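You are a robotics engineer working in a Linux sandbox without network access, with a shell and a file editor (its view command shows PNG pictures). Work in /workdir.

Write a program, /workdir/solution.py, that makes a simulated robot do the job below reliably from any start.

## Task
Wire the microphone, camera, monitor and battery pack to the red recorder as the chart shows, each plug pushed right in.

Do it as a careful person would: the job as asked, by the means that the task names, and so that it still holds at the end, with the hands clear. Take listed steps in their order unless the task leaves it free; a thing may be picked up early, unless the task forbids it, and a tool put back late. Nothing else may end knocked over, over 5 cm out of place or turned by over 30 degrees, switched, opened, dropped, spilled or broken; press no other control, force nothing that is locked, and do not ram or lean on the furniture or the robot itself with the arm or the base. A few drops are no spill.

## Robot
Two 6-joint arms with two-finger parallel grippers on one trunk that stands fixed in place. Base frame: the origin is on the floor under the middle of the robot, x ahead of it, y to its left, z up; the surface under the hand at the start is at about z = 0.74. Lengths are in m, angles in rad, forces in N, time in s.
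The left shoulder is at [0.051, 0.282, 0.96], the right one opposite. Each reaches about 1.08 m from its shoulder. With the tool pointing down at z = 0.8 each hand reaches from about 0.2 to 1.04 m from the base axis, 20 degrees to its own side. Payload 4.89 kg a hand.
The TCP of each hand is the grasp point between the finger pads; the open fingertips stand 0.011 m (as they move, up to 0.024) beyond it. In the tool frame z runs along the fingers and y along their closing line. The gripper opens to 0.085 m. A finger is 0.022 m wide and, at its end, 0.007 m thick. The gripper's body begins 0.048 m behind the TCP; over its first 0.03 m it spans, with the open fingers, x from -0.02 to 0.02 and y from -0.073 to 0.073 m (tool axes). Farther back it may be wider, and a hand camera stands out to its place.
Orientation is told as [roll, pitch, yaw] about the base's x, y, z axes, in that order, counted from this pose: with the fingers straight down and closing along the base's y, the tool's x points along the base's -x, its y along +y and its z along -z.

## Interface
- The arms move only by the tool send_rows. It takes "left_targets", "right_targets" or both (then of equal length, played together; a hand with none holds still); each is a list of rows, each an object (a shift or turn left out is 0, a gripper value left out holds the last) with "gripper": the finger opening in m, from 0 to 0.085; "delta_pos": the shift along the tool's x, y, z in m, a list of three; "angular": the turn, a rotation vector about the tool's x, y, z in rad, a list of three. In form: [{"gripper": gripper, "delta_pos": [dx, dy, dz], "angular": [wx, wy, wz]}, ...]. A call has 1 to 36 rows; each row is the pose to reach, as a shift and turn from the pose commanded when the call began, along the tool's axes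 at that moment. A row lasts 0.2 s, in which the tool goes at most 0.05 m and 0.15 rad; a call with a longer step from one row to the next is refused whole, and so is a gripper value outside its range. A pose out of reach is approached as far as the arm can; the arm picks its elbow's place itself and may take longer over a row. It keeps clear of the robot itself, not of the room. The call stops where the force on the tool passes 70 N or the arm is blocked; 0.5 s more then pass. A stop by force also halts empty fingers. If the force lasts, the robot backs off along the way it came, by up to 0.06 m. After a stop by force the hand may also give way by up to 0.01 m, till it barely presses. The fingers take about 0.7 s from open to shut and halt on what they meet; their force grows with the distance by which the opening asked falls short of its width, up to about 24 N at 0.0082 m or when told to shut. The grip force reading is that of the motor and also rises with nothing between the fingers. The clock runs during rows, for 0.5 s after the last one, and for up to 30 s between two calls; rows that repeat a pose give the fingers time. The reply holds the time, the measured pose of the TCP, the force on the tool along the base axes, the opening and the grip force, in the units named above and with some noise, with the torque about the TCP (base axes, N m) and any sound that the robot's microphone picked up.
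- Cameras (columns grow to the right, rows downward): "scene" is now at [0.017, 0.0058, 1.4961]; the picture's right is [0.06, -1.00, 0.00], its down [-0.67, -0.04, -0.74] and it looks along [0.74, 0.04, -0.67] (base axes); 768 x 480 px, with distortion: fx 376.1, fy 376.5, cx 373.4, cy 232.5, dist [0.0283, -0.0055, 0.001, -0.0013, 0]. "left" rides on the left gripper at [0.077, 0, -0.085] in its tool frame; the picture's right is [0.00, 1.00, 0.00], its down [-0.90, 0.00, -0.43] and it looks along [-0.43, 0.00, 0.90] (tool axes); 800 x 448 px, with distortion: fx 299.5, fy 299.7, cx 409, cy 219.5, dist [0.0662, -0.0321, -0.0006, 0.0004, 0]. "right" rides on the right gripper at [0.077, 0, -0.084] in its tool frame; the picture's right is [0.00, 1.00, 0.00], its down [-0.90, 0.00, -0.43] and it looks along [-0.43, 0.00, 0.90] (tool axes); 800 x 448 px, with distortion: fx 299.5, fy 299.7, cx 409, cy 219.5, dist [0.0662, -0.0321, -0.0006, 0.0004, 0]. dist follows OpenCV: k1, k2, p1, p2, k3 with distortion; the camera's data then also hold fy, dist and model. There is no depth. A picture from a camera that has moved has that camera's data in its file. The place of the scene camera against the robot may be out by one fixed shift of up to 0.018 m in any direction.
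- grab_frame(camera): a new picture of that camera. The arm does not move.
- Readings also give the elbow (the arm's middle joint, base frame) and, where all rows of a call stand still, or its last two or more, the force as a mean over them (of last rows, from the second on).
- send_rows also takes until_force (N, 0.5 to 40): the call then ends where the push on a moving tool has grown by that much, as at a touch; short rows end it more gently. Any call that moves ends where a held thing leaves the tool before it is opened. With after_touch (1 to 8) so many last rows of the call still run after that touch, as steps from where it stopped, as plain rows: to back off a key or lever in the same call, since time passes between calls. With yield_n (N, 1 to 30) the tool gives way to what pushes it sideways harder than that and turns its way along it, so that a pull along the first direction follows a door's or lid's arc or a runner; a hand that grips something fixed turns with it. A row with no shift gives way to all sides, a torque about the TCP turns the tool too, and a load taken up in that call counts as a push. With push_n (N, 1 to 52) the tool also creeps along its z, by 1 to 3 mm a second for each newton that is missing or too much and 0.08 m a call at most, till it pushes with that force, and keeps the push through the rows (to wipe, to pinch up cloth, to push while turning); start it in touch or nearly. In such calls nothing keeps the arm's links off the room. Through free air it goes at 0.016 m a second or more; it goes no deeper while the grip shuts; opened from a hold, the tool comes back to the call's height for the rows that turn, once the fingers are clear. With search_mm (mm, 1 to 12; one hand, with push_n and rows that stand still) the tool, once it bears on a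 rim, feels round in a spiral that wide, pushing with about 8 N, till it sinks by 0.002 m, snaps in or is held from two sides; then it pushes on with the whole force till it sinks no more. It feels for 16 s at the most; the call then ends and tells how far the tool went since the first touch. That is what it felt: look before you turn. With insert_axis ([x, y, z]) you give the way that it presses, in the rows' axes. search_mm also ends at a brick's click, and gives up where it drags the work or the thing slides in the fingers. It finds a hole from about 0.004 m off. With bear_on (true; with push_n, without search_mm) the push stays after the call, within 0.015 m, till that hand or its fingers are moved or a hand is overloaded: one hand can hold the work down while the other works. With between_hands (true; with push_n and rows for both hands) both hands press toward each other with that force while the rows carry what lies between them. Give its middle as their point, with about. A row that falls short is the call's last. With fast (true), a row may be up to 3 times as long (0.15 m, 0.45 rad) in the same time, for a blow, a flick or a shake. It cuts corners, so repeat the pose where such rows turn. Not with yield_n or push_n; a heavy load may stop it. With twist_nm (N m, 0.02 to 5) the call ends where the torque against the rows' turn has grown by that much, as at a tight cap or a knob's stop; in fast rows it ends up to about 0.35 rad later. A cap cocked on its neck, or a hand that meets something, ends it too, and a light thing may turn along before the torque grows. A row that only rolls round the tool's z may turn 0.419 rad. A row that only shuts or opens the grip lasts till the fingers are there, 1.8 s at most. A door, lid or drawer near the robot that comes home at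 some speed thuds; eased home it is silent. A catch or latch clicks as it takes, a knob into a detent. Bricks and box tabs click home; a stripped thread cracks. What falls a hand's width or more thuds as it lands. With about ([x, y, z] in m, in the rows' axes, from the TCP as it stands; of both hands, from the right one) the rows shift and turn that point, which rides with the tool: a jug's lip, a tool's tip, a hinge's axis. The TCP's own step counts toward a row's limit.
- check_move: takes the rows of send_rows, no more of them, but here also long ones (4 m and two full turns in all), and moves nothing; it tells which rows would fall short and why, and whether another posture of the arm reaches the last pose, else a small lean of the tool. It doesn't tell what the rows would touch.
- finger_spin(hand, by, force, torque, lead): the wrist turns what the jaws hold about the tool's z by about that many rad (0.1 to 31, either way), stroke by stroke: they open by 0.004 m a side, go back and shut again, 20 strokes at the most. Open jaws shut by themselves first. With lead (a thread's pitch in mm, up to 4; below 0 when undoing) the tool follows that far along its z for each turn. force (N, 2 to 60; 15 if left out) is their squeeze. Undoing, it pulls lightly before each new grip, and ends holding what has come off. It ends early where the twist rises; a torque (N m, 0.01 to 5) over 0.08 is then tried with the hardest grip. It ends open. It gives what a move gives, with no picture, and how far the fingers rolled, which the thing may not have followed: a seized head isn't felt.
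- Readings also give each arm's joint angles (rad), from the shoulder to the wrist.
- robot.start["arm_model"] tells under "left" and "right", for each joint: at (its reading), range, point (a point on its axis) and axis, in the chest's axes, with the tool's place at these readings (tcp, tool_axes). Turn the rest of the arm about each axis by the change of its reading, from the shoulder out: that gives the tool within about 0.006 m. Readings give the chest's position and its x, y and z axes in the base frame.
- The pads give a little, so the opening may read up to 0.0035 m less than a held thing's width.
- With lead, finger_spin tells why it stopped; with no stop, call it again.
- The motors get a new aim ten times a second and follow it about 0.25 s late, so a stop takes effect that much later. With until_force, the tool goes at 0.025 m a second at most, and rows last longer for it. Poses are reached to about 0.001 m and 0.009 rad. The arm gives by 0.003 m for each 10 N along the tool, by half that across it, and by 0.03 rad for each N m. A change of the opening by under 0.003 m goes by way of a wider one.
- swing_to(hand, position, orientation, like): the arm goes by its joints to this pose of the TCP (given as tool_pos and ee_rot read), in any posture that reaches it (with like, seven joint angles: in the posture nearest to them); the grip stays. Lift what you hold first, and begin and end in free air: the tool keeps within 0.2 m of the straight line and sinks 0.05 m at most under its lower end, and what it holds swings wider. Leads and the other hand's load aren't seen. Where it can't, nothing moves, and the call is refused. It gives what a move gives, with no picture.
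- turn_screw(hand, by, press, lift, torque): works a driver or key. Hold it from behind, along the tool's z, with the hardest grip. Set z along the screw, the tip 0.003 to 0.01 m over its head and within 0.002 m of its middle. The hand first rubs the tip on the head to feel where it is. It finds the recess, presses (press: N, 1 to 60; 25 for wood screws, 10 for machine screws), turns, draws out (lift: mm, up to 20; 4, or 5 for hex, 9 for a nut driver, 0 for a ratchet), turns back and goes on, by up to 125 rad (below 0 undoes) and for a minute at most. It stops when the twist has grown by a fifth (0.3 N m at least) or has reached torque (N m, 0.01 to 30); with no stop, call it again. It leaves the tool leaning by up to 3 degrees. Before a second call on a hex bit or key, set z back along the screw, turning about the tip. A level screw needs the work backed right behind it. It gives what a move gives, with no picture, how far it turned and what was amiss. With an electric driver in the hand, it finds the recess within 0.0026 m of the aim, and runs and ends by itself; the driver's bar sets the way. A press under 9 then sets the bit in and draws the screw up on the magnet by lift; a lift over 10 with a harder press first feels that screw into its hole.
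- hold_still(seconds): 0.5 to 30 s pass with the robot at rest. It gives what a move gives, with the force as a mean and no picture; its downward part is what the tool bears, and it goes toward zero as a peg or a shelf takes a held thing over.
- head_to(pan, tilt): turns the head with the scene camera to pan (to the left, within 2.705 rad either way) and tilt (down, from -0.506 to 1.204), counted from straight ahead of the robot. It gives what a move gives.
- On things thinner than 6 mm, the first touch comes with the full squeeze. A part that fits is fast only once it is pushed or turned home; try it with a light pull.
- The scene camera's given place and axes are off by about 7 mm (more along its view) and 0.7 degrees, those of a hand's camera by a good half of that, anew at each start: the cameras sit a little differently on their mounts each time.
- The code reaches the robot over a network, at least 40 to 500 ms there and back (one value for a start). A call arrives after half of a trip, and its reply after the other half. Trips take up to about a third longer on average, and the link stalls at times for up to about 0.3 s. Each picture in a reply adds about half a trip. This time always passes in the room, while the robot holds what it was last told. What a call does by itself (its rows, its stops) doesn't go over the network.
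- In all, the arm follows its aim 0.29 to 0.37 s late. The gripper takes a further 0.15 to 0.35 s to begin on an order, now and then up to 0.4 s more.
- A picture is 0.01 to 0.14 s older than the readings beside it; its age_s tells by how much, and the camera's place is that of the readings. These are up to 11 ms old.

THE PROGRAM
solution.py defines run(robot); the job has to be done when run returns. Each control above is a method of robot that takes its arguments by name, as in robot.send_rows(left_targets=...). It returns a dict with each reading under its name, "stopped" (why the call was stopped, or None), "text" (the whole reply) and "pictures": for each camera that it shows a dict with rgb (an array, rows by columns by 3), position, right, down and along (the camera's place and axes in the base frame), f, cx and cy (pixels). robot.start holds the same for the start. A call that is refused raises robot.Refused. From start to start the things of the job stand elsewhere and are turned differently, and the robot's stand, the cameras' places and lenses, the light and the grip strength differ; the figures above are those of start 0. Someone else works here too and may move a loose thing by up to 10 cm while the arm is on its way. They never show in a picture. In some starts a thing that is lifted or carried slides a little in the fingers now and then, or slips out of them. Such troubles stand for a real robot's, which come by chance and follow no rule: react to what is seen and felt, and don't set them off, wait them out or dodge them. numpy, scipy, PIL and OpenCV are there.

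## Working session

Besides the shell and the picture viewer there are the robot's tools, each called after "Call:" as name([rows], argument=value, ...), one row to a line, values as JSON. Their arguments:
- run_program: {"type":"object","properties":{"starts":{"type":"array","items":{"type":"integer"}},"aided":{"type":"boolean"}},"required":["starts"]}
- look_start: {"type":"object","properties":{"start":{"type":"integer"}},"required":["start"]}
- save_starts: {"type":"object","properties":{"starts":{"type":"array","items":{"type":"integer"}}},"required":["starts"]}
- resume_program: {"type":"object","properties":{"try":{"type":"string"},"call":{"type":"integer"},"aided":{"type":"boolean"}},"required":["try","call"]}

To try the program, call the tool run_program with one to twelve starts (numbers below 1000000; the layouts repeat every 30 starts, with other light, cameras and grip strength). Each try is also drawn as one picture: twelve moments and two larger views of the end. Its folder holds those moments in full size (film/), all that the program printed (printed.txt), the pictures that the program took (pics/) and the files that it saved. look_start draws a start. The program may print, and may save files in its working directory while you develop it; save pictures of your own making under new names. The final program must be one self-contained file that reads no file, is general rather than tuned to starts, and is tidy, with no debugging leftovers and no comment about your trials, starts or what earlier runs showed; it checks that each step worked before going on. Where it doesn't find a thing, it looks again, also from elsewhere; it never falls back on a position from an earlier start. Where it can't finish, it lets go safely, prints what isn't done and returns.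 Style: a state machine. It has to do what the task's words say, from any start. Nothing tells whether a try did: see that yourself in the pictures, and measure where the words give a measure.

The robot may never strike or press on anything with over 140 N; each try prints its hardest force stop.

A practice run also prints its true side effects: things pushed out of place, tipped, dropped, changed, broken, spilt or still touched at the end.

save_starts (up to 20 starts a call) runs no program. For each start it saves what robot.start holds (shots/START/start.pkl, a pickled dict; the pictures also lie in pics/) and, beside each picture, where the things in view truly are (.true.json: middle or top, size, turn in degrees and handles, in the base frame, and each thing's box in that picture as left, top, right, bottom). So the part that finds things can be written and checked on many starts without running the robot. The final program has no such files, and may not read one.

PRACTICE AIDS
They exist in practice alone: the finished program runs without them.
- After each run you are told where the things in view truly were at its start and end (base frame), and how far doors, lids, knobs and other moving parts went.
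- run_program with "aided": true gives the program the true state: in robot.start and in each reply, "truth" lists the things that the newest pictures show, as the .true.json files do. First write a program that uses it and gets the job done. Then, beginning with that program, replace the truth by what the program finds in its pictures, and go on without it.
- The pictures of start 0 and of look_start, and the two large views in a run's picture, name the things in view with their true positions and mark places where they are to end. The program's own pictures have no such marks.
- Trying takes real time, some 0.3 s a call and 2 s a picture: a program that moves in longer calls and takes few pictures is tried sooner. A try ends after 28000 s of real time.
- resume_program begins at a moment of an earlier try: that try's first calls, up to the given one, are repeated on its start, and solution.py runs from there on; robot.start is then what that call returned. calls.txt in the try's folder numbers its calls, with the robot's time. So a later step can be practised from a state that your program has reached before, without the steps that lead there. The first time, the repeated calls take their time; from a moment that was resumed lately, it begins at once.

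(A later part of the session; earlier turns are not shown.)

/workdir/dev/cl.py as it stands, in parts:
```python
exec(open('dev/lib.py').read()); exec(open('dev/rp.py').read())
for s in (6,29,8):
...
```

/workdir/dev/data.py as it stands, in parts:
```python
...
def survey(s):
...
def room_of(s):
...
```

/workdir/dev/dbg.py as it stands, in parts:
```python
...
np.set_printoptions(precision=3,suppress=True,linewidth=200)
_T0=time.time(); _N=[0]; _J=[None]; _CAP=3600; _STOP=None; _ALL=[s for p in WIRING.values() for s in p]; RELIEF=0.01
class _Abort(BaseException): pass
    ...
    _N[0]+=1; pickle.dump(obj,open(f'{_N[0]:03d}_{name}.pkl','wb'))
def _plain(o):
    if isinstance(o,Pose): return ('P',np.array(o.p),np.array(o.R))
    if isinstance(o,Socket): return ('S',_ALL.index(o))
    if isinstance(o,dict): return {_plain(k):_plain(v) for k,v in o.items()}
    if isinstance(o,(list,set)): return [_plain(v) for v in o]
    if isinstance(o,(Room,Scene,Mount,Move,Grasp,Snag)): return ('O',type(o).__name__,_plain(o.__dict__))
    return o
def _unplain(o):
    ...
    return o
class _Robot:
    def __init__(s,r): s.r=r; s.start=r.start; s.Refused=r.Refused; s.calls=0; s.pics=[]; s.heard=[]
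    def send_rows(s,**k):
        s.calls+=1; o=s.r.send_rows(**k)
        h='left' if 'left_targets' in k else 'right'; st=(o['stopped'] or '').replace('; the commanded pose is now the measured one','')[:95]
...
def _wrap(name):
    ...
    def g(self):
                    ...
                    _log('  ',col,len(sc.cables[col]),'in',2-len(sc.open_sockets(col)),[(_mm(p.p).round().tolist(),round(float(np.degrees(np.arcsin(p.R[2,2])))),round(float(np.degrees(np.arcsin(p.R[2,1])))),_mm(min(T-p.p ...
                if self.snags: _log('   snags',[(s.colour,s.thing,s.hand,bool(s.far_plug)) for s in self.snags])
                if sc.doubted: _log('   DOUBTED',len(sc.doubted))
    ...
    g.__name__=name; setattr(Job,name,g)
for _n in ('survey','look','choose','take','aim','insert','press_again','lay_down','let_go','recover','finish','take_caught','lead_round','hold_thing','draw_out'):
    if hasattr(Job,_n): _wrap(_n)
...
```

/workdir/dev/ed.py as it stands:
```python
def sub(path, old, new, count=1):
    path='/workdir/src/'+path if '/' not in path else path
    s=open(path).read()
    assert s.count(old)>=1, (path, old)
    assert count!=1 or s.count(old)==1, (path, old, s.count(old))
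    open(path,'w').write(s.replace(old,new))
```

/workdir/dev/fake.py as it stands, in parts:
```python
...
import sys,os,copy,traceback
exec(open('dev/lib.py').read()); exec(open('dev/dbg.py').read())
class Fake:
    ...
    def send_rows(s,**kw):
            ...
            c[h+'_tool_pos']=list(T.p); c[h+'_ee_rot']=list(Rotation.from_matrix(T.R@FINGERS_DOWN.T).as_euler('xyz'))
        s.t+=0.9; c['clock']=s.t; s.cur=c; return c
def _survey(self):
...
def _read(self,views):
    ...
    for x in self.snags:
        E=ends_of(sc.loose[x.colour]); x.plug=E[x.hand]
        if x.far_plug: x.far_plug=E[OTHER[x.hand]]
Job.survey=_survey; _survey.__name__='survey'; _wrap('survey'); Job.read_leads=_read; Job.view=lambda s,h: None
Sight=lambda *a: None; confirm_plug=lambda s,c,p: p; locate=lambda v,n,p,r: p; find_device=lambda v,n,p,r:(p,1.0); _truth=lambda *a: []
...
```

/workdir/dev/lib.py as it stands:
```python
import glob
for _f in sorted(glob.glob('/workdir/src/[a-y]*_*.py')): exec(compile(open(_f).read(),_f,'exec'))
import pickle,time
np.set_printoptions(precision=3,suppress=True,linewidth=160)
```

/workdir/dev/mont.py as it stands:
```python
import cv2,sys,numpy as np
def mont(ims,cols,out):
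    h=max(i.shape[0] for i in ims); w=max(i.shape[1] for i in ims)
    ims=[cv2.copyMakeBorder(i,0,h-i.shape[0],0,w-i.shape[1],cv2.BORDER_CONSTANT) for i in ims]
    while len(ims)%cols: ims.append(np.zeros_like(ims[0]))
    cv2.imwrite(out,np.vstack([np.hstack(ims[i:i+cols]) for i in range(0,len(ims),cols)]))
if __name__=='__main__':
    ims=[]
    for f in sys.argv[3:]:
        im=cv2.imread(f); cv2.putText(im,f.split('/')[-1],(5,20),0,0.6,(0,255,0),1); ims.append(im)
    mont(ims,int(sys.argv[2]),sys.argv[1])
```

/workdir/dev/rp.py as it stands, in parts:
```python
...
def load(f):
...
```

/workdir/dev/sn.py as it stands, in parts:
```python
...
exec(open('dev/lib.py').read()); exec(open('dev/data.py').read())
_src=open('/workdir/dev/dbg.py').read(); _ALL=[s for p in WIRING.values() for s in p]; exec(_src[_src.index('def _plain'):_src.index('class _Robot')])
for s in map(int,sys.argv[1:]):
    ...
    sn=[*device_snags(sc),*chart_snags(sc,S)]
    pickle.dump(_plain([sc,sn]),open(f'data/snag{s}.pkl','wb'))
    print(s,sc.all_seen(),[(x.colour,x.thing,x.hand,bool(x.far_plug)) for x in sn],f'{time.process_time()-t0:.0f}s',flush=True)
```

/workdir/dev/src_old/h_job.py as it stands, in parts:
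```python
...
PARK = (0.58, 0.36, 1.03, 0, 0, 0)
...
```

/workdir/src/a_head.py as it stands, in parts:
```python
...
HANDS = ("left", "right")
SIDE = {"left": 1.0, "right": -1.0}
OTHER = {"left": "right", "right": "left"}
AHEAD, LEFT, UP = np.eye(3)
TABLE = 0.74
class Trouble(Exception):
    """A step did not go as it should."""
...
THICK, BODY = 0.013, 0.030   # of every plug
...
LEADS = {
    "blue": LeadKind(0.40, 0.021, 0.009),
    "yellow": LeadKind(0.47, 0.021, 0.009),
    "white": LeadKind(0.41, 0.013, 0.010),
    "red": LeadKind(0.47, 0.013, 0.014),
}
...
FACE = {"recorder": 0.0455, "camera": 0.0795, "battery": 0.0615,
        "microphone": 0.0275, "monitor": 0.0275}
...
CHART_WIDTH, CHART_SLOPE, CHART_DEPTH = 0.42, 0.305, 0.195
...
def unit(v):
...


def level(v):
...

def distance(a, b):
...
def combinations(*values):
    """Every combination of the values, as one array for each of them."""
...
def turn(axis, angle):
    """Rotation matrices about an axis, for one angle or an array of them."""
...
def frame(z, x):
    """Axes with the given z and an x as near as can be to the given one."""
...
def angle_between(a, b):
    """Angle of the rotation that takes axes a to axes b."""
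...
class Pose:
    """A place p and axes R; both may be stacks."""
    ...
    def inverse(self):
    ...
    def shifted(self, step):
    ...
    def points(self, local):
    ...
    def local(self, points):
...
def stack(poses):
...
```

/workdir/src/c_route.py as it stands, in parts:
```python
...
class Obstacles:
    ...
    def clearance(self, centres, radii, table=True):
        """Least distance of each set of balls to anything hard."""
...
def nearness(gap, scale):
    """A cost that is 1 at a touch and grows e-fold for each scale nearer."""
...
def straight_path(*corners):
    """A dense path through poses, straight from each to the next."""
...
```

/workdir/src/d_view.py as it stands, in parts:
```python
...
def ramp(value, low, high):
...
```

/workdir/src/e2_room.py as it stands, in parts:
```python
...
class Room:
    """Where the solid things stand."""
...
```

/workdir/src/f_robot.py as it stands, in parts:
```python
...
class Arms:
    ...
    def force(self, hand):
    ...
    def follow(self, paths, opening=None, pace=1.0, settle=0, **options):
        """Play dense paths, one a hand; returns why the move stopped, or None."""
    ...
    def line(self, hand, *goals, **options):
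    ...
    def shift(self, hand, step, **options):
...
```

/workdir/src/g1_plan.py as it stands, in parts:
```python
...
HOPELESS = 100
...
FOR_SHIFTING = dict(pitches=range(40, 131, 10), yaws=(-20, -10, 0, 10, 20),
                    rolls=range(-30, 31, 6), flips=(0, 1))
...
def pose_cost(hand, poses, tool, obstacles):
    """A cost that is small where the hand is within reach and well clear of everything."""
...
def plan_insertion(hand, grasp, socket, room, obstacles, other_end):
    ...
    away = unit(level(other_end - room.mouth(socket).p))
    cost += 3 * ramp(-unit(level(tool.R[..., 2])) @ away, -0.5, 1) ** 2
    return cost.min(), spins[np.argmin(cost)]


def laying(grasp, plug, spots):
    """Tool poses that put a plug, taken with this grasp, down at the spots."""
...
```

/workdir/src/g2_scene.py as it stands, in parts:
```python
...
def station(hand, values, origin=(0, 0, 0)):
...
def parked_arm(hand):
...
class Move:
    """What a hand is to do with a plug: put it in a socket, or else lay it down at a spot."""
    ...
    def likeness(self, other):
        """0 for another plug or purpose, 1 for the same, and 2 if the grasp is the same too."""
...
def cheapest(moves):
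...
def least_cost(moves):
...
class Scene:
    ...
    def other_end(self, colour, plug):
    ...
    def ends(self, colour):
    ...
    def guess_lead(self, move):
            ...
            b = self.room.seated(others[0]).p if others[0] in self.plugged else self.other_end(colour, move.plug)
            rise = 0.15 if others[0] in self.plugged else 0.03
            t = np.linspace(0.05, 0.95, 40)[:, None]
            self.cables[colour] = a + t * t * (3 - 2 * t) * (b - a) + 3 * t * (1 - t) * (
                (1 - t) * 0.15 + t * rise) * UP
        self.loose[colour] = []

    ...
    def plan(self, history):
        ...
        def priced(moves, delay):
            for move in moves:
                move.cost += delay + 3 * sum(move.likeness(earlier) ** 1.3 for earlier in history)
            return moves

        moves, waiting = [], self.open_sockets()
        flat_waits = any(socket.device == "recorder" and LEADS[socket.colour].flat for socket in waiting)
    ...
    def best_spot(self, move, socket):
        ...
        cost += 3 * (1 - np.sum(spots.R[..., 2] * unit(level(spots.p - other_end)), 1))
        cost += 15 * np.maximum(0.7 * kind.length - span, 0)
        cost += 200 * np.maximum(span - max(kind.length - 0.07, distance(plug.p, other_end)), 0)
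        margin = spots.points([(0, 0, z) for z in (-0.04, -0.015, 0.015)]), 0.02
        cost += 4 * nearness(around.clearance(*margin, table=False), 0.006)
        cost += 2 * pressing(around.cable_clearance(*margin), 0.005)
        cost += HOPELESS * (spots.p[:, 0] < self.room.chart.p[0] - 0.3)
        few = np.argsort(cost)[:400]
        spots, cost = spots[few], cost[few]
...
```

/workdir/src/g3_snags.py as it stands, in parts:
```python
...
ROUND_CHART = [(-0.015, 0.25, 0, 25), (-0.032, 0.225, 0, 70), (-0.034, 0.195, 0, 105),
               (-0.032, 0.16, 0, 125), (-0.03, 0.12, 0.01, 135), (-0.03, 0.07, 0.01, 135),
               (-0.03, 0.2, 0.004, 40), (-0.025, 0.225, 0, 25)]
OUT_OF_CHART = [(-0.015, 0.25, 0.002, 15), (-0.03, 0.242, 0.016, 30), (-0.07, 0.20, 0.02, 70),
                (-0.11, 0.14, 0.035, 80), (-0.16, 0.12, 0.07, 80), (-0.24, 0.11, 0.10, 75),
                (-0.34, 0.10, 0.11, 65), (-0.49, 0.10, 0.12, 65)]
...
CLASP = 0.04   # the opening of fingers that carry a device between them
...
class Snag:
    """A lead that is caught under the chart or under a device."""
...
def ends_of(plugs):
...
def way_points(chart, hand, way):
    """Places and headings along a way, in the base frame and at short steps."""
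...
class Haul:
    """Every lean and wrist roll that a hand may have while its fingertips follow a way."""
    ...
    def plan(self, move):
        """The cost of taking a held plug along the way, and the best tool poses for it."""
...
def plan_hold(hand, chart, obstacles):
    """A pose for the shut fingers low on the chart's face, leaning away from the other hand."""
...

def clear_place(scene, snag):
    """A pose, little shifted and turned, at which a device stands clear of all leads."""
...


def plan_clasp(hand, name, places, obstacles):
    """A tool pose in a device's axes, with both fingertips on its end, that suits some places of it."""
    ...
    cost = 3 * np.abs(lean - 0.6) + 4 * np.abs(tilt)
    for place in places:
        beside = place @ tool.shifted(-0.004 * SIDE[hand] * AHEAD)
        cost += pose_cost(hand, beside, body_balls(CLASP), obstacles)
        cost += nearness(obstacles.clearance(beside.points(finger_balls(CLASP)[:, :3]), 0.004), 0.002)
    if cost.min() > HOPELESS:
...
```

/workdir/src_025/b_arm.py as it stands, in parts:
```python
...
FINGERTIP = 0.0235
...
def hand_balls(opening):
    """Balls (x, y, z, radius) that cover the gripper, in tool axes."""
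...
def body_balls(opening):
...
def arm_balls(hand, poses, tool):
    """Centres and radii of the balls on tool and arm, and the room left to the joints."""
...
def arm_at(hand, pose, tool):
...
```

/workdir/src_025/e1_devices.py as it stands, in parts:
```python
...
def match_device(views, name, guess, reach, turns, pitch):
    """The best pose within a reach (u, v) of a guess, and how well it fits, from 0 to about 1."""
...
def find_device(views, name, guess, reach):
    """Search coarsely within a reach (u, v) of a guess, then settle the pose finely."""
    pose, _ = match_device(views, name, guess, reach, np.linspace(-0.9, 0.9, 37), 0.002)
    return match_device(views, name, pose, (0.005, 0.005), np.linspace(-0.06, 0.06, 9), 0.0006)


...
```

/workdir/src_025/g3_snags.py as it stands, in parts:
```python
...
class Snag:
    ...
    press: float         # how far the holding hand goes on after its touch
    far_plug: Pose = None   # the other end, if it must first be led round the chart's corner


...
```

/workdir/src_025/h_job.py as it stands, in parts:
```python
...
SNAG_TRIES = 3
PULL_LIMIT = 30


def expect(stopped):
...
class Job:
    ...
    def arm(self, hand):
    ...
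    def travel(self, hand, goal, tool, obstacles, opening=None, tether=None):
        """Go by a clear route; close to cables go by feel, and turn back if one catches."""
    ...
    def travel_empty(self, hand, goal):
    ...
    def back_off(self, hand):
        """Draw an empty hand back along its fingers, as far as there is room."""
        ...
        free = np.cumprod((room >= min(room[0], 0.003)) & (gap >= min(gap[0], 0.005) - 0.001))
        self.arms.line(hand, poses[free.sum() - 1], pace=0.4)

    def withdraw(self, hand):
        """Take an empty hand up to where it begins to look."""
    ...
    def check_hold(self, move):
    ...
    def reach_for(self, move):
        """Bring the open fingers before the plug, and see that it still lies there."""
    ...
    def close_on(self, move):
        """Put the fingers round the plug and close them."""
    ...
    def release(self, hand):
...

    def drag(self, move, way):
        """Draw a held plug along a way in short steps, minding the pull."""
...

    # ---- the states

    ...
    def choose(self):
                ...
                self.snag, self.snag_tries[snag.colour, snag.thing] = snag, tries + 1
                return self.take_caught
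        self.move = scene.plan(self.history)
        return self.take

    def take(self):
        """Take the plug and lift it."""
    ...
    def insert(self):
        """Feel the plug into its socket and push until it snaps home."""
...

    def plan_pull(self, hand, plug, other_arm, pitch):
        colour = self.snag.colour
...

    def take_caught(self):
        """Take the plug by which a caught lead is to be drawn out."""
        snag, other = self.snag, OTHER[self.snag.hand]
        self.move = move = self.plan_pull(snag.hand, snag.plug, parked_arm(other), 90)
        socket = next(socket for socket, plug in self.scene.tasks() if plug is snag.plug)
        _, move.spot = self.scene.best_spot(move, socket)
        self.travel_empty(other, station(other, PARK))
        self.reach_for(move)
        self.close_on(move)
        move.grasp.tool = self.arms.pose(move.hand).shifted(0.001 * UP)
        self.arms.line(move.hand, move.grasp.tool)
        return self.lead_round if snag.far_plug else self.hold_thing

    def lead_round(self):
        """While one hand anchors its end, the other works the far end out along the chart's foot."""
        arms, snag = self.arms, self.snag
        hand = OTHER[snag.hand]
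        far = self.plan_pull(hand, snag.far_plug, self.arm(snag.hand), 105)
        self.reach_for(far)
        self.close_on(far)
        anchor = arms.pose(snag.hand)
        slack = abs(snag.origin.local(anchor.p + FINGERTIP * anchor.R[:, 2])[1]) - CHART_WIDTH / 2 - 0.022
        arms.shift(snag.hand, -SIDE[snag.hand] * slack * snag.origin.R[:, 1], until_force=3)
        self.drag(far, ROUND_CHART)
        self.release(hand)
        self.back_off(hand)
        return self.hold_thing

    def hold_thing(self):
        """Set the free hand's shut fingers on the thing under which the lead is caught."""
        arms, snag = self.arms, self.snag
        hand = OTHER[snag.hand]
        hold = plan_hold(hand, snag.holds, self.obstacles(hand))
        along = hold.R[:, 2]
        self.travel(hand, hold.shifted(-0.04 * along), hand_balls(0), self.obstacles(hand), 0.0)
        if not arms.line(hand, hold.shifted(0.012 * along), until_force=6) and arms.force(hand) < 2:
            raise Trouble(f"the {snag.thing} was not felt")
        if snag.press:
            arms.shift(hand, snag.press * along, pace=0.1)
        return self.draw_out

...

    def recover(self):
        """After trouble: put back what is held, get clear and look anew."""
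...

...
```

```bash
cd /workdir; python3 - <<'EOF'
exec(open('/workdir/dev/ed.py').read())
sub('g3_snags.py','''def plan_clasp(hand, name, places, obstacles):''','''def plan_clasp(hand, scene, name, places, other_arm):''')
sub('g3_snags.py','''    for place in places:
        beside =''','''    for place in places:
        room = Room(scene.room.chart, {**scene.room.devices, name: place})
        obstacles = replace(scene, room=room).obstacles(other_arm)
        beside =''')
sub('g3_snags.py','''def clear_place(scene, snag):''','''def spot_before_chart(move, chart, obstacles):
    """Where to lay a freed plug: well out, so that its lead lies straight along the chart's foot."""
    out, ahead = combinations(np.arange(0.22, 0.33, 0.01), (-0.012, -0.018, -0.024, -0.03))
    spots = chart @ Pose(np.column_stack([-SIDE[move.hand] * out, ahead, 0 * out + THICK / 2]),
                         frame(-SIDE[move.hand] * AHEAD, UP))
    cost = 40 * np.abs(out - abs(chart.local(move.plug.p)[0]) - 0.02) + 40 * np.abs(ahead + 0.018)
    cost += pose_cost(move.hand, laying(move.grasp, move.plug, spots), body_balls(0.022), obstacles)
    cost += nearness(obstacles.clearance(spots.points([(0, 0, 0), (0, 0, 0.02)]), 0.016, table=False), 0.003)
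    return spots.shifted(0)[np.argmin(cost)]


def clear_place(scene, snag):''')

s=open('src/h_job.py').read()
a=s.index('    def drag(self, move, way):'); b=s.index('    # ---- the states')
s=s[:a]+'''    # ---- handling a caught lead

    def plan_haul(self, hand, way, other_arm):
        """The grasp on a caught lead's plug that serves best for taking it along a way."""
        scene, colour, plug = self.scene, self.snag.colour, self.snag.ends[hand]
        haul = Haul(hand, scene.room.chart, way, scene.obstacles(other_arm, colour))
        grasps = scene.grasps(hand, colour, plug, self.arm(OTHER[hand]), 90, FOR_SHIFTING)
        moves = [Move(hand, colour, plug, grasps[k], grasps.cost[k]) for k in np.argsort(grasps.cost)[:150:2]]
        for move in moves:
            move.cost += 0.4 * haul.plan(move)[0] + 3 * sum(move.likeness(earlier) for earlier in self.history)
        if least_cost(moves) > HOPELESS:
            raise Trouble(f"the caught {colour} lead is out of reach")
        return cheapest(moves)

    def chart_hold(self, pulling_arm):
        """Where the free hand can hold the chart, clear of the way that the other hand will take."""
        chart, hand = self.scene.room.chart, self.snag.hand
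        way = np.column_stack([way_points(chart, hand, OUT_OF_CHART)[0]])
        way = np.column_stack([way, np.full(len(way), 0.02)])
        return plan_hold(OTHER[hand], chart, self.scene.obstacles(np.vstack([pulling_arm, way])))

    def drag(self, move, way):
        """Take a held plug along a way in short steps; tells whether its far end came along freely."""
        arms, hand = self.arms, move.hand
        haul = Haul(hand, self.scene.room.chart, way, self.obstacles(hand, move.colour))
        spans = distance(haul.places, self.snag.ends[OTHER[hand]].p)
        for pose, span in zip(haul.plan(move)[1], spans):
            expect(arms.line(hand, pose, pace=0.35))
            self.check_hold(move)
            if arms.force(hand) > PULL_LIMIT:
                raise Trouble(f"the {move.colour} lead is stuck fast")
            if span > LEADS[move.colour].length + 0.06 and pose.p[2] > TABLE + 0.08 and arms.force(hand) < 3:
                return True
        return False

    def move_both(self, step):
        """Take both hands from their poses to what a function makes of each."""
        poses = {hand: self.arms.pose(hand) for hand in HANDS}
        expect(self.arms.follow({hand: straight_path(poses[hand], step(hand, poses[hand])) for hand in HANDS},
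                                pace=0.15))

'''+s[b:]
a=s.index('    def plan_pull(self'); b=s.index('    def recover(self):')
s=s[:a]+'''    def take_caught(self):
        """Take the plug by which a lead is to be drawn out from under the chart."""
        hand, other = self.snag.hand, OTHER[self.snag.hand]
        self.travel_empty(other, station(other, PARK))
        holding_arm = arm_at(other, self.chart_hold(parked_arm(hand)), hand_balls(0))
        self.move = move = self.plan_haul(hand, OUT_OF_CHART, holding_arm)
        move.spot = spot_before_chart(move, self.scene.room.chart, self.obstacles(hand, move.colour))
        self.reach_for(move)
        self.close_on(move)
        move.grasp.tool = self.arms.pose(hand).shifted(0.001 * UP)
        self.arms.line(hand, move.grasp.tool)
        return self.lead_round if self.snag.both_ends else self.hold_chart

    def lead_round(self):
        """While one hand anchors its end, the other works the far end out along the chart's foot."""
        arms, snag, chart = self.arms, self.snag, self.scene.room.chart
        hand = OTHER[snag.hand]
        far = self.plan_haul(hand, ROUND_CHART, self.arm(snag.hand))
        self.reach_for(far)
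        self.close_on(far)
        slack = abs(chart.local(self.move.plug.p)[0]) - CHART_WIDTH / 2 - 0.022
        arms.shift(snag.hand, SIDE[snag.hand] * slack * chart.R[:, 0], until_force=3)
        self.drag(far, ROUND_CHART)
        self.release(hand)
        self.back_off(hand)
        return self.hold_chart

    def hold_chart(self):
        """Set the free hand's shut fingers on the chart, so that it stays where it is."""
        arms, hand = self.arms, OTHER[self.snag.hand]
        hold = self.chart_hold(self.arm(self.snag.hand))
        along = hold.R[:, 2]
        self.travel(hand, hold.shifted(-0.04 * along), hand_balls(0), self.obstacles(hand), 0.0)
        if not arms.line(hand, hold.shifted(0.012 * along), until_force=6) and arms.force(hand) < 2:
            raise Trouble("the chart was not felt")
        return self.draw_out

    def draw_out(self):
        """Peel the lead out from under the chart, which the other hand holds."""
        move, other = self.move, OTHER[self.move.hand]
        self.arms.line(move.hand, move.grasp.tool, pace=0.4)
        if not self.drag(move, OUT_OF_CHART):
            raise Trouble(f"the {move.colour} lead is still caught")
        self.scene.cables[move.colour] = np.zeros((0, 3))
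        self.back_off(other)
        self.travel_empty(other, station(other, PARK))
        return self.lay_down

    def clasp_device(self):
        """Squeeze the device that stands on a lead between the fingertips of both hands."""
        arms, name = self.arms, self.snag.thing
        place = self.scene.room.devices[name]
        inward = {hand: SIDE[hand] * place.R[:, 0] for hand in HANDS}
        for hand in HANDS:
            tool = place @ plan_clasp(hand, self.scene, name, (place, clear_place(self.scene, self.snag)),
                                      self.arm(OTHER[hand]))
            beside = tool.shifted(-0.004 * inward[hand])
            self.travel(hand, beside.shifted(-0.04 * tool.R[:, 2]), hand_balls(CLASP), self.obstacles(hand), CLASP)
            expect(arms.line(hand, beside, until_force=6))
        for _ in range(14):
            self.move_both(lambda hand, pose: pose.shifted(0.0012 * inward[hand]))
            if min(arms.force(hand) for hand in HANDS) > SQUEEZE:
                return self.lift_off
        raise Trouble(f"the {name} was not felt")

    def lift_off(self):
        """Lift the clasped device off the lead and set it down clear of it."""
        devices, name = self.scene.room.devices, self.snag.thing
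        goal = clear_place(self.scene, self.snag)
        self.move_both(lambda hand, pose: pose.shifted(LIFT * UP))
        self.move_both(lambda hand, pose: goal @ devices[name].inverse() @ pose)
        self.move_both(lambda hand, pose: pose.shifted(-LIFT * UP))
        self.move_both(lambda hand, pose: pose.shifted(-0.008 * SIDE[hand] * goal.R[:, 0]))
        devices[name] = goal
        for hand in HANDS:
            self.withdraw(hand)
        return self.survey

'''+s[b:]
s=s.replace('''                return self.take_caught
''','''                return self.take_caught if snag.thing == "chart" else self.clasp_device
''')
s=s.replace('''PULL_LIMIT = 30
''','''PULL_LIMIT, SQUEEZE = 30, 14   # in N
LIFT = 0.016
''')
s=s.replace('''        way = np.column_stack([way_points(chart, hand, OUT_OF_CHART)[0]])
        way = np.column_stack([way, np.full(len(way), 0.02)])
''','''        way = np.insert(way_points(chart, hand, OUT_OF_CHART)[0], 3, 0.02, axis=1)
''')
s=s.replace('''        self.arms.line(hand, poses[free.sum() - 1], pace=0.4)
''','''        self.arms.line(hand, poses[free.sum() - 1], until_force=4 + 2 * self.troubles)
''')
open('src/h_job.py','w').write(s)
sub('dev/dbg.py',"'take_caught','lead_round','hold_thing','draw_out'","'take_caught','lead_round','hold_chart','draw_out','clasp_device','lift_off'")
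sub('dev/dbg.py',"bool(s.far_plug)","s.both_ends")
sub('dev/sn.py',"bool(x.far_plug)","x.both_ends")
sub('dev/fake.py','''        E=ends_of(sc.loose[x.colour]); x.plug=E[x.hand]
        if x.far_plug: x.far_plug=E[OTHER[x.hand]]
''','''        x.ends=ends_of(sc.loose[x.colour])
''')
EOF
cat > dev/cv.py <<'EOF'
exec(open('dev/lib.py').read()); exec(open('dev/rp.py').read())
_src=open('/workdir/dev/dbg.py').read(); exec(_src[_src.index('def _plain'):_src.index('class _Robot')])
for s in range(30):
    sc,sn=_unplain(pickle.load(open(f'data/snag{s}.pkl','rb')))
    out=[Snag(x.colour,x.thing,ends_of(sc.loose[x.colour]),x.hand if x.thing=='chart' else None,bool(x.far_plug)) if hasattr(x,'far_plug') else x for x in sn]
    pickle.dump(_plain([sc,out]),open(f'data/snag{s}.pkl','wb'))
EOF
python3 dev/cv.py
cat > dev/hl.py <<'EOF'
exec(open('dev/lib.py').read()); exec(open('dev/rp.py').read())
import sys
class A:
    def __init__(s): s.p={h:station(h,PARK) for h in HANDS}
    def pose(s,h): return s.p[h]
    def opening(s,h): return 0.013
def show(J,move,way,arm):
    ob=J.scene.obstacles(arm,move.colour); H=Haul(move.hand,J.scene.room.chart,way,ob); c,P=H.plan(move); P=stack(P)
    ce,r,room=arm_balls(move.hand,P,body_balls(THICK)); gap=ob.clearance(ce,r); ax=(P.R@move.grasp.held.R)[...,2]
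    dev=np.degrees(np.arccos(np.clip(np.sum(ax*H.headings,1),-1,1)))
    Q=stack([move.grasp.tool,P]); st=np.degrees(angle_between(Q.R[1:],Q.R[:-1]))
    print(f'   {move.hand} grasp {move.grasp.cost:.0f} pitch {np.degrees(np.arccos(move.grasp.held.R[2,2])):.0f} roll {np.degrees(move.grasp.roll):.0f} haul {c:.0f} gap {gap.min()*1000:.0f}@{gap.argmin()} room {room.min()*1000:.0f}@{room.argmin()} dev {dev.max():.0f}@{dev.argmax()} slope {np.degrees(np.arcsin(ax[:,2])).round()[::3]} step {st.max():.0f}@{st.argmax()} n {len(st)}')
for s in map(int,sys.argv[1:]):
    sc,sns=_unplain(pickle.load(open(f'data/snag{s}.pkl','rb')))
    for sn in sns:
        if sn.thing!='chart': continue
        t=time.process_time()
        J=object.__new__(Job); J.arms=A(); J.scene=sc; J.snag=sn; J.history=[]; h=sn.hand; o=OTHER[h]
        try:
            hold=J.chart_hold(parked_arm(h)); arm=arm_at(o,hold,hand_balls(0))
            m=J.plan_haul(h,OUT_OF_CHART,arm); sp=spot_before_chart(m,sc.room.chart,J.obstacles(h,'red'))
            print(s,h,'hold',sc.room.chart.local(hold.p+FINGERTIP*hold.R[:,2]).round(3),hold.R[:,2].round(2),'plug',sc.room.chart.local(m.plug.p)[:2].round(3),'spot',sc.room.chart.local(sp.p)[:2].round(3),f'{time.process_time()-t:.0f}s')
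            J.arms.p[h]=m.grasp.tool
            hold=J.chart_hold(J.arm(h)); show(J,m,OUT_OF_CHART,arm_at(o,hold,hand_balls(0)))
            if sn.both_ends:
                f=J.plan_haul(o,ROUND_CHART,J.arm(h)); show(J,f,ROUND_CHART,J.arm(h))
        except Trouble as e: print(s,'TROUBLE',e)
EOF
(python3 dev/hl.py 2 6 9 11 12 13 14 16 17 > /tmp/a.txt 2>&1 &); python3 dev/hl.py 19 21 23 24 25 26 27 29 > /tmp/b.txt 2>&1; sleep 20; cat /tmp/a.txt /tmp/b.txt
```

```text
2 right hold [0.015 0.02  0.035] [ 0.66 -0.24 -0.71] plug [0.255 0.044] spot [ 0.27  -0.024] 12s
   right grasp 3 pitch 110 roll 6 haul 9 gap 29@0 room 48@19 dev 23@8 slope [7. 7. 6. 6. 6. 6. 6.] step 23@0 n 20
6 left hold [-0.03   0.02   0.035] [ 0.5   0.29 -0.82] plug [-0.26   0.005] spot [-0.28  -0.012] 12s
   left grasp 1 pitch 90 roll -6 haul 8 gap 12@1 room 8@1 dev 24@3 slope [-0. -0. -0. -0. -0. -0. -0.] step 19@2 n 20
   right grasp 0 pitch 90 roll 0 haul 17 gap 14@0 room 35@8 dev 69@13 slope [10. -0. -0. -0. -0.] step 22@0 n 14
9 left hold [-0.03   0.02   0.035] [ 0.5   0.29 -0.82] plug [-0.256  0.007] spot [-0.26  -0.012] 9s
   left grasp 2 pitch 90 roll 0 haul 9 gap 13@6 room 26@7 dev 30@8 slope [-0. -0. -6.  1.  1.  0. -0.] step 14@1 n 20
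   right grasp 1 pitch 90 roll 6 haul 18 gap 20@13 room 8@8 dev 61@13 slope [-5. -0. -0. -0. -0.] step 34@0 n 14
11 left hold [-0.015  0.02   0.035] [ 0.72  0.26 -0.64] plug [-0.258  0.006] spot [-0.28  -0.012] 9s
   left grasp 13 pitch 100 roll -24 haul 10 gap 7@0 room 8@5 dev 21@3 slope [ 5. -5.  0.  0.  1.  1.  1.] step 17@1 n 20
   right grasp 18 pitch 80 roll 30 haul 31 gap 15@0 room 8@4 dev 104@8 slope [ 10.  -7. -12. -11.  -8.] step 18@0 n 14
12 left hold [-0.03   0.02   0.035] [ 0.43  0.25 -0.87] plug [-0.359  0.046] spot [-0.33  -0.012] 10s
   left grasp 4 pitch 80 roll -12 haul 10 gap 18@6 room 24@3 dev 31@3 slope [ 1. -4. -1. -1. -1. -2. -2.] step 21@3 n 20
13 right hold [-0.12   0.02   0.035] [ 0.63 -0.11 -0.77] plug [0.255 0.011] spot [ 0.28  -0.018] 11s
   right grasp 10 pitch 110 roll 18 haul 6 gap 20@0 room 31@0 dev 15@8 slope [ 5. -2. -2. -2. -2. -2. -2.] step 15@1 n 20
14 right hold [0.    0.02  0.035] [ 0.6  -0.22 -0.77] plug [0.258 0.008] spot [ 0.27  -0.018] 10s
   right grasp 1 pitch 90 roll 0 haul 6 gap 19@7 room 26@3 dev 24@8 slope [-0. -0. -0. -0. -0. -0. -0.] step 17@0 n 20
16 right hold [0.03  0.02  0.035] [ 0.43 -0.25 -0.87] plug [0.261 0.033] spot [ 0.27 -0.03] 12s
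   right grasp 1 pitch 90 roll 6 haul 9 gap 7@0 room 49@1 dev 17@8 slope [-2. -0. -0. -0. -0. -0. -0.] step 21@0 n 20
17 left hold [-0.03   0.02   0.035] [ 0.5   0.29 -0.82] plug [-0.266  0.018] spot [-0.27  -0.018] 10s
   left grasp 6 pitch 100 roll -12 haul 9 gap 23@0 room 26@3 dev 35@8 slope [-2. -4. -4. -4. -4. -4. -4.] step 15@0 n 20
   right grasp 3 pitch 90 roll 12 haul 20 gap 5@0 room 15@8 dev 62@2 slope [  7.  -8. -10. -10.  -6.] step 19@0 n 14
19 left hold [-0.03   0.02   0.035] [ 0.5   0.29 -0.82] plug [-0.257  0.017] spot [-0.24  -0.012] 12s
   left grasp 2 pitch 90 roll -6 haul 8 gap 8@0 room 17@0 dev 20@3 slope [-0. -0. -0. -0. -0. -0. -0.] step 14@1 n 20
   right grasp 0 pitch 90 roll 0 haul 17 gap 11@0 room 18@8 dev 62@2 slope [10. -0. -0. -0. -0.] step 19@2 n 14
21 left hold [-0.03   0.02   0.035] [ 0.5   0.29 -0.82] plug [-0.255  0.009] spot [-0.28  -0.018] 11s
   left grasp 1 pitch 90 roll -6 haul 7 gap 22@1 room 31@0 dev 19@8 slope [-0. -0. -0. -0. -0. -0. -0.] step 19@2 n 20
   right grasp 2 pitch 90 roll 6 haul 19 gap 23@0 room 26@3 dev 89@8 slope [-2. -8. -8. -7. -8.] step 17@0 n 14
23 left hold [-0.03   0.02   0.035] [ 0.5   0.29 -0.82] plug [-0.255  0.019] spot [-0.28  -0.012] 12s
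   left grasp 4 pitch 100 roll -12 haul 7 gap 20@1 room 29@0 dev 19@3 slope [8. 2. 0. 0. 1. 1. 1.] step 15@0 n 20
   right grasp 2 pitch 90 roll 6 haul 18 gap 24@0 room 20@8 dev 65@13 slope [  7.  -8. -10. -10. -10.] step 19@1 n 14
24 left hold [-0.03   0.02   0.035] [ 0.5   0.29 -0.82] plug [-0.255  0.024] spot [-0.27  -0.018] 9s
   left grasp 9 pitch 100 roll -18 haul 10 gap 22@0 room 18@0 dev 37@8 slope [-1. -4. -4. -4. -4. -4. -4.] step 14@1 n 20
25 right hold [-0.09   0.02   0.035] [ 0.6  -0.22 -0.77] plug [0.311 0.02 ] spot [ 0.29  -0.018] 13s
   right grasp 5 pitch 80 roll 12 haul 8 gap 12@0 room 18@5 dev 27@3 slope [-0. -3. -0. -1. -1. -1. -1.] step 21@5 n 20
26 left hold [0.06  0.02  0.035] [ 0.66  0.24 -0.71] plug [-0.262  0.004] spot [-0.24  -0.012] 11s
   left grasp 11 pitch 110 roll -18 haul 7 gap 20@0 room 26@0 dev 30@8 slope [ 5. -2. -2. -2. -1. -1. -1.] step 14@1 n 20
   right grasp 15 pitch 80 roll 24 haul 32 gap 19@0 room 6@8 dev 109@8 slope [ -4. -14. -18. -17. -14.] step 14@0 n 14
27 right hold [0.03  0.02  0.035] [ 0.47 -0.17 -0.87] plug [0.252 0.018] spot [ 0.23  -0.012] 12s
   right grasp 1 pitch 90 roll 6 haul 8 gap 11@1 room 38@0 dev 30@3 slope [-0. -0. -0. -0. -0. -0. -0.] step 14@1 n 20
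29 right hold [0.03  0.02  0.035] [ 0.5  -0.29 -0.82] plug [0.3   0.046] spot [ 0.25  -0.012] 10s
   right grasp 9 pitch 60 roll 12 haul 12 gap 14@6 room 10@6 dev 26@3 slope [ -1.  -9. -11.  -2.  -2.  -3.  -3.] step 20@2 n 20
```

```bash
cd /workdir; python3 - <<'EOF'
exec(open('/workdir/dev/ed.py').read())
sub('g2_scene.py','''        cost += 15 * np.maximum(0.7 * kind.length - span, 0)
        cost += 200 * np.maximum(span - max(kind.length - 0.07, distance(plug.p, other_end)), 0)
''','''        cost += 15 * np.maximum(0.7 * kind.length - span, 0)
        longest = distance(plug.p, other_end)
        if len(self.loose[colour]) == 2:
            cost += 100 * np.maximum(longest - 0.03 - span, 0)
            longest += 0.15
        cost += 200 * np.maximum(span - max(kind.length - 0.07, longest), 0)
''')
sub('g2_scene.py','''        cost += HOPELESS * (spots.p[:, 0] < self.room.chart.p[0] - 0.3)
''','''        cost += HOPELESS * (np.abs(self.room.chart.local(spots.p)[:, 1] + 0.16) > 0.14)
''')
sub('g2_scene.py','''                move.cost += delay + 3 * sum(move.likeness(earlier) ** 1.3 for earlier in history)
''','''                move.cost += delay + 3 * sum(move.likeness(earlier) ** 1.3 for earlier in history)
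                move.cost += 7 * sum(bool(move.spot and earlier.spot) for earlier in history
                                     if earlier.colour == move.colour)
''')
sub('g2_scene.py','''            rise = 0.15 if others[0] in self.plugged else 0.03
            t = np.linspace(0.05, 0.95, 40)[:, None]
            self.cables[colour] = a + t * t * (3 - 2 * t) * (b - a) + 3 * t * (1 - t) * (
                (1 - t) * 0.15 + t * rise) * UP
''','''            far_share = 1 if others[0] in self.plugged else 0.2
            t, rise = combinations(np.linspace(0.05, 0.95, 40), (0.10, 0.15, 0.21))[..., None]
            self.cables[colour] = (a + t * t * (3 - 2 * t) * (b - a)
                                   + 3 * t * (1 - t) * (1 - t + t * far_share) * rise * UP)
''')
sub('g1_plan.py','''    cost += 3 * ramp(-unit(level(tool.R[..., 2])) @ away, -0.5, 1) ** 2
''','''    arches = other_end[2] > TABLE + 0.03
    cost += (12 if arches else 3) * ramp(-unit(level(tool.R[..., 2])) @ away, -0.5, 1) ** 2
''')
sub('g1_plan.py',"unit(level(tool.R[..., 2])) @ away","level(tool.R[..., 2]) @ away / 0.7")
EOF
grep -n "away" src/g1_plan.py; cat dev/pl3.py; ls data/scene*.pkl | wc -l
```

```text
103:    # The cable should fall away from the hand, not over it.
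104:    away = unit(level(other_end - room.mouth(socket).p))
106:    cost += (12 if arches else 3) * ramp(-level(tool.R[..., 2]) @ away / 0.7, -0.5, 1) ** 2
exec(open('dev/lib.py').read()); exec(open('dev/rp.py').read())
for s in map(int,sys.argv[1:]):
    sc=_unplain(pickle.load(open(f'data/scene{s}.pkl','rb'))[0])
    for so,p in sc.tasks():
        m=cheapest(sc.plan_wiring(p,so))
        if m:
            g=m.grasp; ob=sc.obstacles(parked_arm(OTHER[m.hand]),m.colour,p); F=np.vstack([finger_balls(g.opening) - [0, 0, back, 0] for back in (0, 0.007, 0.02)]); F=g.tool.points(F[:,:3]),F[:,3]
            c,r,rm=arm_balls(m.hand,stack([g.tool]),body_balls(g.opening))
            print(s,so.colour[0],so.device[:3],m.hand[0],f'{g.cost:.1f}/{m.cost:.1f} p{np.degrees(np.arccos(g.held.R[2,2])):.0f} r{np.degrees(g.roll):.0f} op{g.opening:.3f} fing {1000*ob.clearance(*F,table=False):.1f} {1000*ob.cable_clearance(*F):.1f} body {1000*ob.clearance(c,r)[0]:.0f} {1000*ob.cable_clearance(c,r)[0]:.0f} room {1000*rm[0]:.0f}',p.p.round(3))
        else: print(s,so,None)
        if m: sc.plugged[so]=m.spin; rest=[q for q in sc.loose[m.colour] if q is not p]; sc.guess_lead(m); sc.loose[m.colour]=rest
30
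```

```bash
cd /workdir; python3 - <<'EOF'
exec(open('/workdir/dev/ed.py').read())
sub('dev/fake.py','''        s.t+=0.9; c['clock']''','''        both=J.snag and J.snag.thing!='chart' and 'left_targets' in kw and 'right_targets' in kw and len(kw['left_targets'])==1
        if both: s.moved.add(J.snag.colour)
        for h in HANDS: c[h+'_ft_force']=[0,15*bool(both),0]
        s.t+=0.9; c['clock']''')
EOF
(timeout 560 python3 dev/fake.py 6 8 7 11 > /tmp/a.txt 2>&1 &); timeout 560 python3 dev/fake.py 29 26 13 25 > /tmp/b.txt 2>&1; sleep 5; cat /tmp/a.txt /tmp/b.txt; for s in 7 8 26; do echo $s; grep -E "plan|TROUBLE" /tmp/f$s/log.txt | cut -c1-150; done
```

```text
--- 6
All four leads are wired.
plugged 8 setbacks 2 calls 223 [] real 106s cpu 105s
sim 713 cpu 104
--- 8
All four leads are wired.
plugged 8 setbacks 3 calls 201 [] real 119s cpu 224s
sim 690 cpu 118
--- 7
--- 29
All four leads are wired.
plugged 8 setbacks 1 calls 196 [] real 78s cpu 77s
sim 640 cpu 76
--- 26
All four leads are wired.
plugged 8 setbacks 6 calls 274 [] real 132s cpu 207s
sim 853 cpu 130
--- 13
All four leads are wired.
plugged 8 setbacks 4 calls 227 [] real 127s cpu 332s
sim 719 cpu 126
--- 25
All four leads are wired.
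plugged 8 setbacks 4 calls 223 [] real 115s cpu 447s
sim 722 cpu 114
7
   plan right blue blue plug in recorder CAMERA cost 3.9/5.2 pitch 55 roll 6 plug [ 920.3 -348.2  746.6] [ 0.03 -1.   -0.  ] w 0.021
   plan right white white plug in battery OUT cost 16.1/56.1 pitch 45 roll 6 plug [ 956.5 -333.9  746.5] [ 0.06 -1.    0.  ] w 0.013
   plan right yellow yellow plug in monitor IN cost 8.6/54.3 pitch 35 roll 6 plug [ 989.7 -372.   746.7] [ 0.   -1.    0.01] w 0.021
   plan left red red plug in microphone OUT cost 6.9/55.0 pitch 65 roll -12 plug [983.1 230.6 746.6] [0.   1.   0.01] w 0.013
   plan left yellow ('shift', array([ -60. , -150. ,   -0.3]), array([0.1, 1. , 0. ])) cost 6.6/57.3 pitch 110 roll -12 plug [1002.   143.   746.8] [0
   plan right yellow yellow plug in recorder SCREEN cost 2.9/37.4 pitch 35 roll 6 plug [942.9  -6.9 746.5] [ 0.1   0.99 -0.  ] w 0.021
   plan left white ('shift', array([ -60. , -150. ,   -0.3]), array([0.1, 1. , 0. ])) cost 2.8/47.9 pitch 100 roll -6 plug [956.6 121.7 746.8] [ 0.09 
   plan right white white plug in recorder POWER cost 4.6/30.9 pitch 55 roll -6 plug [896.8 -28.3 746.5] [0.09 1.   0.  ] w 0.013
   plan right red red plug in recorder MIC cost 23.8/48.7 pitch 65 roll 12 plug [1002.  -282.5  746.5] [ 0.07 -1.    0.  ] w 0.013
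TROUBLE no loose plug is seen within reach
TROUBLE no loose plug is seen within reach
TROUBLE no loose plug is seen within reach
TROUBLE no loose plug is seen within reach
TROUBLE no loose plug is seen within reach
TROUBLE no loose plug is seen within reach
TROUBLE no loose plug is seen within reach
TROUBLE no loose plug is seen within reach
TROUBLE no loose plug is seen within reach
TROUBLE no loose plug is seen within reach
TROUBLE no loose plug is seen within reach
8
   plan right blue blue plug in recorder CAMERA cost 3.5/5.3 pitch 65 roll 0 plug [ 824.5 -390.   746.6] [-0.23 -0.97 -0.  ] w 0.021
   plan left blue blue plug in camera OUT cost 8.1/9.0 pitch 55 roll -12 plug [920.7  44.9 746.9] [0.16 0.99 0.02] w 0.021
   plan left yellow ('shift', array([-200. ,   30. ,   -0.1]), array([0.7, 0.7, 0. ])) cost 2.4/25.2 pitch 90 roll -6 plug [975.3 307.1 746.6] [ 0.04 
   plan right yellow yellow plug in recorder SCREEN cost 2.4/4.6 pitch 45 roll -6 plug [775.6 336.8 746.5] [0.68 0.74 0.  ] w 0.021
   plan right white white plug in battery OUT cost 8.0/17.2 pitch 65 roll 6 plug [ 917.2 -332.9  746.5] [ 0.01 -1.    0.  ] w 0.013
   plan left white ('shift', array([-20., -60.,   0.]), array([0., 1., 0.])) cost 3.8/27.9 pitch 90 roll -6 plug [939.8 122.8 746.5] [0.04 1.   0.  ] 
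   plan right white white plug in recorder POWER cost 2.9/8.3 pitch 55 roll 0 plug [920.2  62.8 746.5] [0.04 1.   0.  ] w 0.013
   plan right red red plug in recorder MIC cost 2.7/27.4 pitch 55 roll 6 plug [ 956.5 -368.2  746.8] [-0.06 -1.    0.02] w 0.013
   plan right yellow yellow plug in monitor IN cost 20.8/39.1 pitch 55 roll 12 plug [ 992.3 -206.1  746.6] [ 0.17 -0.99 -0.  ] w 0.021
   plan left red ('shift', array([-80.,   0.,   0.]), array([0.7, 0.7, 0. ])) cost 6.5/37.8 pitch 110 roll -12 plug [1002.8  145.5  746.5] [0.13 0.99 
   plan left red red plug in microphone OUT cost 14.4/17.0 pitch 65 roll 0 plug [923.5 145.  746.5] [0.73 0.68 0.  ] w 0.013
26
   plan left red ('shift', array([-15.8, -22.4,  -0.6]), array([0., 1., 0.])) cost 10.8/13.6 pitch 110 roll -18 plug [1049.3  248.4  747.1] [0.01 1.  
   plan right blue blue plug in recorder CAMERA cost 3.9/4.6 pitch 45 roll 6 plug [ 883.5 -342.2  746.6] [-0.03 -1.    0.01] w 0.021
   plan left blue blue plug in camera OUT cost 5.6/7.5 pitch 65 roll -6 plug [911.1 101.8 748.6] [0.1  0.99 0.13] w 0.021
   plan left yellow ('shift', array([-200. ,   90. ,   -0.1]), array([0.9, 0.5, 0. ])) cost 3.5/26.0 pitch 100 roll -6 plug [988.9 243.7 746.6] [0.02 
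   plan right yellow yellow plug in recorder SCREEN cost 1.4/4.5 pitch 45 roll 0 plug [789.  333.5 746.5] [ 0.88  0.48 -0.  ] w 0.021
   plan left white ('shift', array([-140.,  150.,   -0.]), array([0.5, 0.9, 0. ])) cost 2.2/20.4 pitch 90 roll 6 plug [910.3 208.3 746.5] [ 0.19  0.98
   plan left white white plug in recorder POWER cost 0.3/2.5 pitch 45 roll 0 plug [769.9 358.5 746.5] [0.52 0.86 0.  ] w 0.013
   plan right white ('shift', array([  -0., -120.,   -0.]), array([-0.1, -1. ,  0. ])) cost 9.6/28.6 pitch 90 roll -18 plug [ 851.7 -242.8  746.5] [-0
   plan right white white plug in battery OUT cost 0.3/0.7 pitch 45 roll 0 plug [ 850.  -362.7  746.5] [-0.09 -1.   -0.  ] w 0.013
   plan right yellow yellow plug in monitor IN cost 13.7/30.0 pitch 45 roll 12 plug [ 989.3 -272.3  746.5] [ 0.02 -1.   -0.  ] w 0.021
   plan right red ('shift', array([-100.,   30.,    0.]), array([ 0.2, -1. ,  0. ])) cost 7.3/41.0 pitch 110 roll 6 plug [1019.4 -238.8  746.5] [-0.44
   plan right red red plug in recorder MIC cost 7.1/9.2 pitch 65 roll 0 plug [ 919.4 -208.8  746.5] [ 0.25 -0.97  0.  ] w 0.013
   plan left red ('shift', array([-100., -120.,    0.]), array([0.6, 0.8, 0. ])) cost 7.7/51.3 pitch 110 roll -12 plug [1034.4  226.2  746.5] [ 0.  1.
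   plan left red red plug in microphone OUT cost 10.5/11.7 pitch 45 roll -6 plug [935.1 105.7 746.5] [0.64 0.76 0.  ] w 0.013
```

```bash
cd /workdir; grep -n "DEVICE_FIT" src/*.py | head; python3 - <<'EOF'
exec(open('/workdir/dev/ed.py').read())
sub('e1_devices.py','''    """Search coarsely within a reach (u, v) of a guess, then settle the pose finely."""
    pose, _ = match_device(views, name, guess, reach, np.linspace(-0.9, 0.9, 37), 0.002)
    return match_device(views, name, pose, (0.005, 0.005), np.linspace(-0.06, 0.06, 9), 0.0006)
''','''    """A device's pose and its fit: at a guess if it fits well there, else anywhere within a reach (u, v)."""
    def settle(pose):
        return match_device(views, name, pose, (0.005, 0.005), np.linspace(-0.06, 0.06, 9), 0.0006)

    pose, fit = settle(guess)
    if fit > 0.3 and distance(pose.p, guess.p) < 0.004 and angle_between(pose.R, guess.R) < 0.045:
        return pose, fit
    return settle(match_device(views, name, guess, reach, np.linspace(-0.9, 0.9, 37), 0.002)[0])
''')
EOF
grep -h "device " runs/025_start*/log.txt | awk '{print $2,$3,$4}' | sort | awk '{k=$1" "$2; n[k]++; s[k]+=$3; if(!(k in m)||$3<m[k])m[k]=$3} END{for(k in n) print k,n[k],s[k]/n[k],m[k]}' | sort; cat dev/mk.sh; sed -i "s/_CAP=3600; _STOP=None/_CAP=2400; _STOP='snags'/" dev/dbg.py; dev/mk.sh
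```

```text
src/e1_devices.py:15:DEVICE_FIT = 0.18
src/e1_devices.py:106:    if fit < DEVICE_FIT:
src/h_job.py:303:        if fit > DEVICE_FIT:
battery 1 3 0.523333 0.46
camera 1 8 0.58375 0.48
microphone 1 1 0.93 0.93
monitor 1 2 0.72 0.7
recorder 1 19 0.371579 0.25
#!/bin/bash
cd /workdir; cat src/[a-y]*_*.py dev/dbg.py $@ > solution.py; python3 -c "import solution"
```

```bash
cd /workdir; cat > dev/fa.py <<'EOF'
exec(open('dev/lib.py').read()); exec(open('dev/data.py').read())
rng=np.random.default_rng(0); out={n:[] for n in FACE}; good={n:[] for n in FACE}
for s in (0,7,13):
    V,X=survey(s); V=V[::2]; room=room_of(s)
    for n,P in room.devices.items():
        f=lambda g: match_device(V,n,g,(0.005,0.005),np.linspace(-0.06,0.06,9),0.0006)
        t=time.time(); good[n].append(round(f(P)[1],2)); dt=time.time()-t
        for k in range(14):
            r=rng.uniform(0.008,0.05); a=rng.uniform(0,6.3) if k%2 else 0
            G=P@Pose(np.array([r*np.cos(a),r*np.sin(a),0]),turn(UP,rng.normal(0,0.1)*(k%3>0))); Q,fit=f(G)
            if distance(Q.p,G.p)<0.004 and angle_between(Q.R,G.R)<0.045: out[n].append(round(fit,2))
for n in FACE: print(n,good[n],sorted(out[n])[-5:],round(dt,2))
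EOF
python3 dev/fa.py
```

```text
recorder [0.56, 0.57, 0.56] [0.29, 0.29, 0.29] 0.35
camera [0.61, 0.68, 0.73] [0.26, 0.29] 0.35
battery [0.64, 0.68, 0.62] [] 0.35
microphone [0.92, 0.83, 0.91] [0.48, 0.57] 0.35
monitor [0.9, 0.93, 0.92] [0.54, 0.54, 0.54, 0.54, 0.55] 0.35
```

```bash
cd /workdir; python3 - <<'EOF'
exec(open('/workdir/dev/ed.py').read())
sub('e1_devices.py','if fit > 0.3 and distance','if fit > SURE_FIT[name] and distance')
sub('e1_devices.py','DEVICE_FIT = 0.18\n','DEVICE_FIT = 0.18\nSURE_FIT = {"recorder": 0.42, "camera": 0.45, "battery": 0.48, "microphone": 0.7, "monitor": 0.7}\n')
EOF
dev/mk.sh; pgrep -a python | head; free -m | head -2
```

```text
               total        used        free      shared  buff/cache   available
Mem:            3987         421        3364          13         452        3565
```

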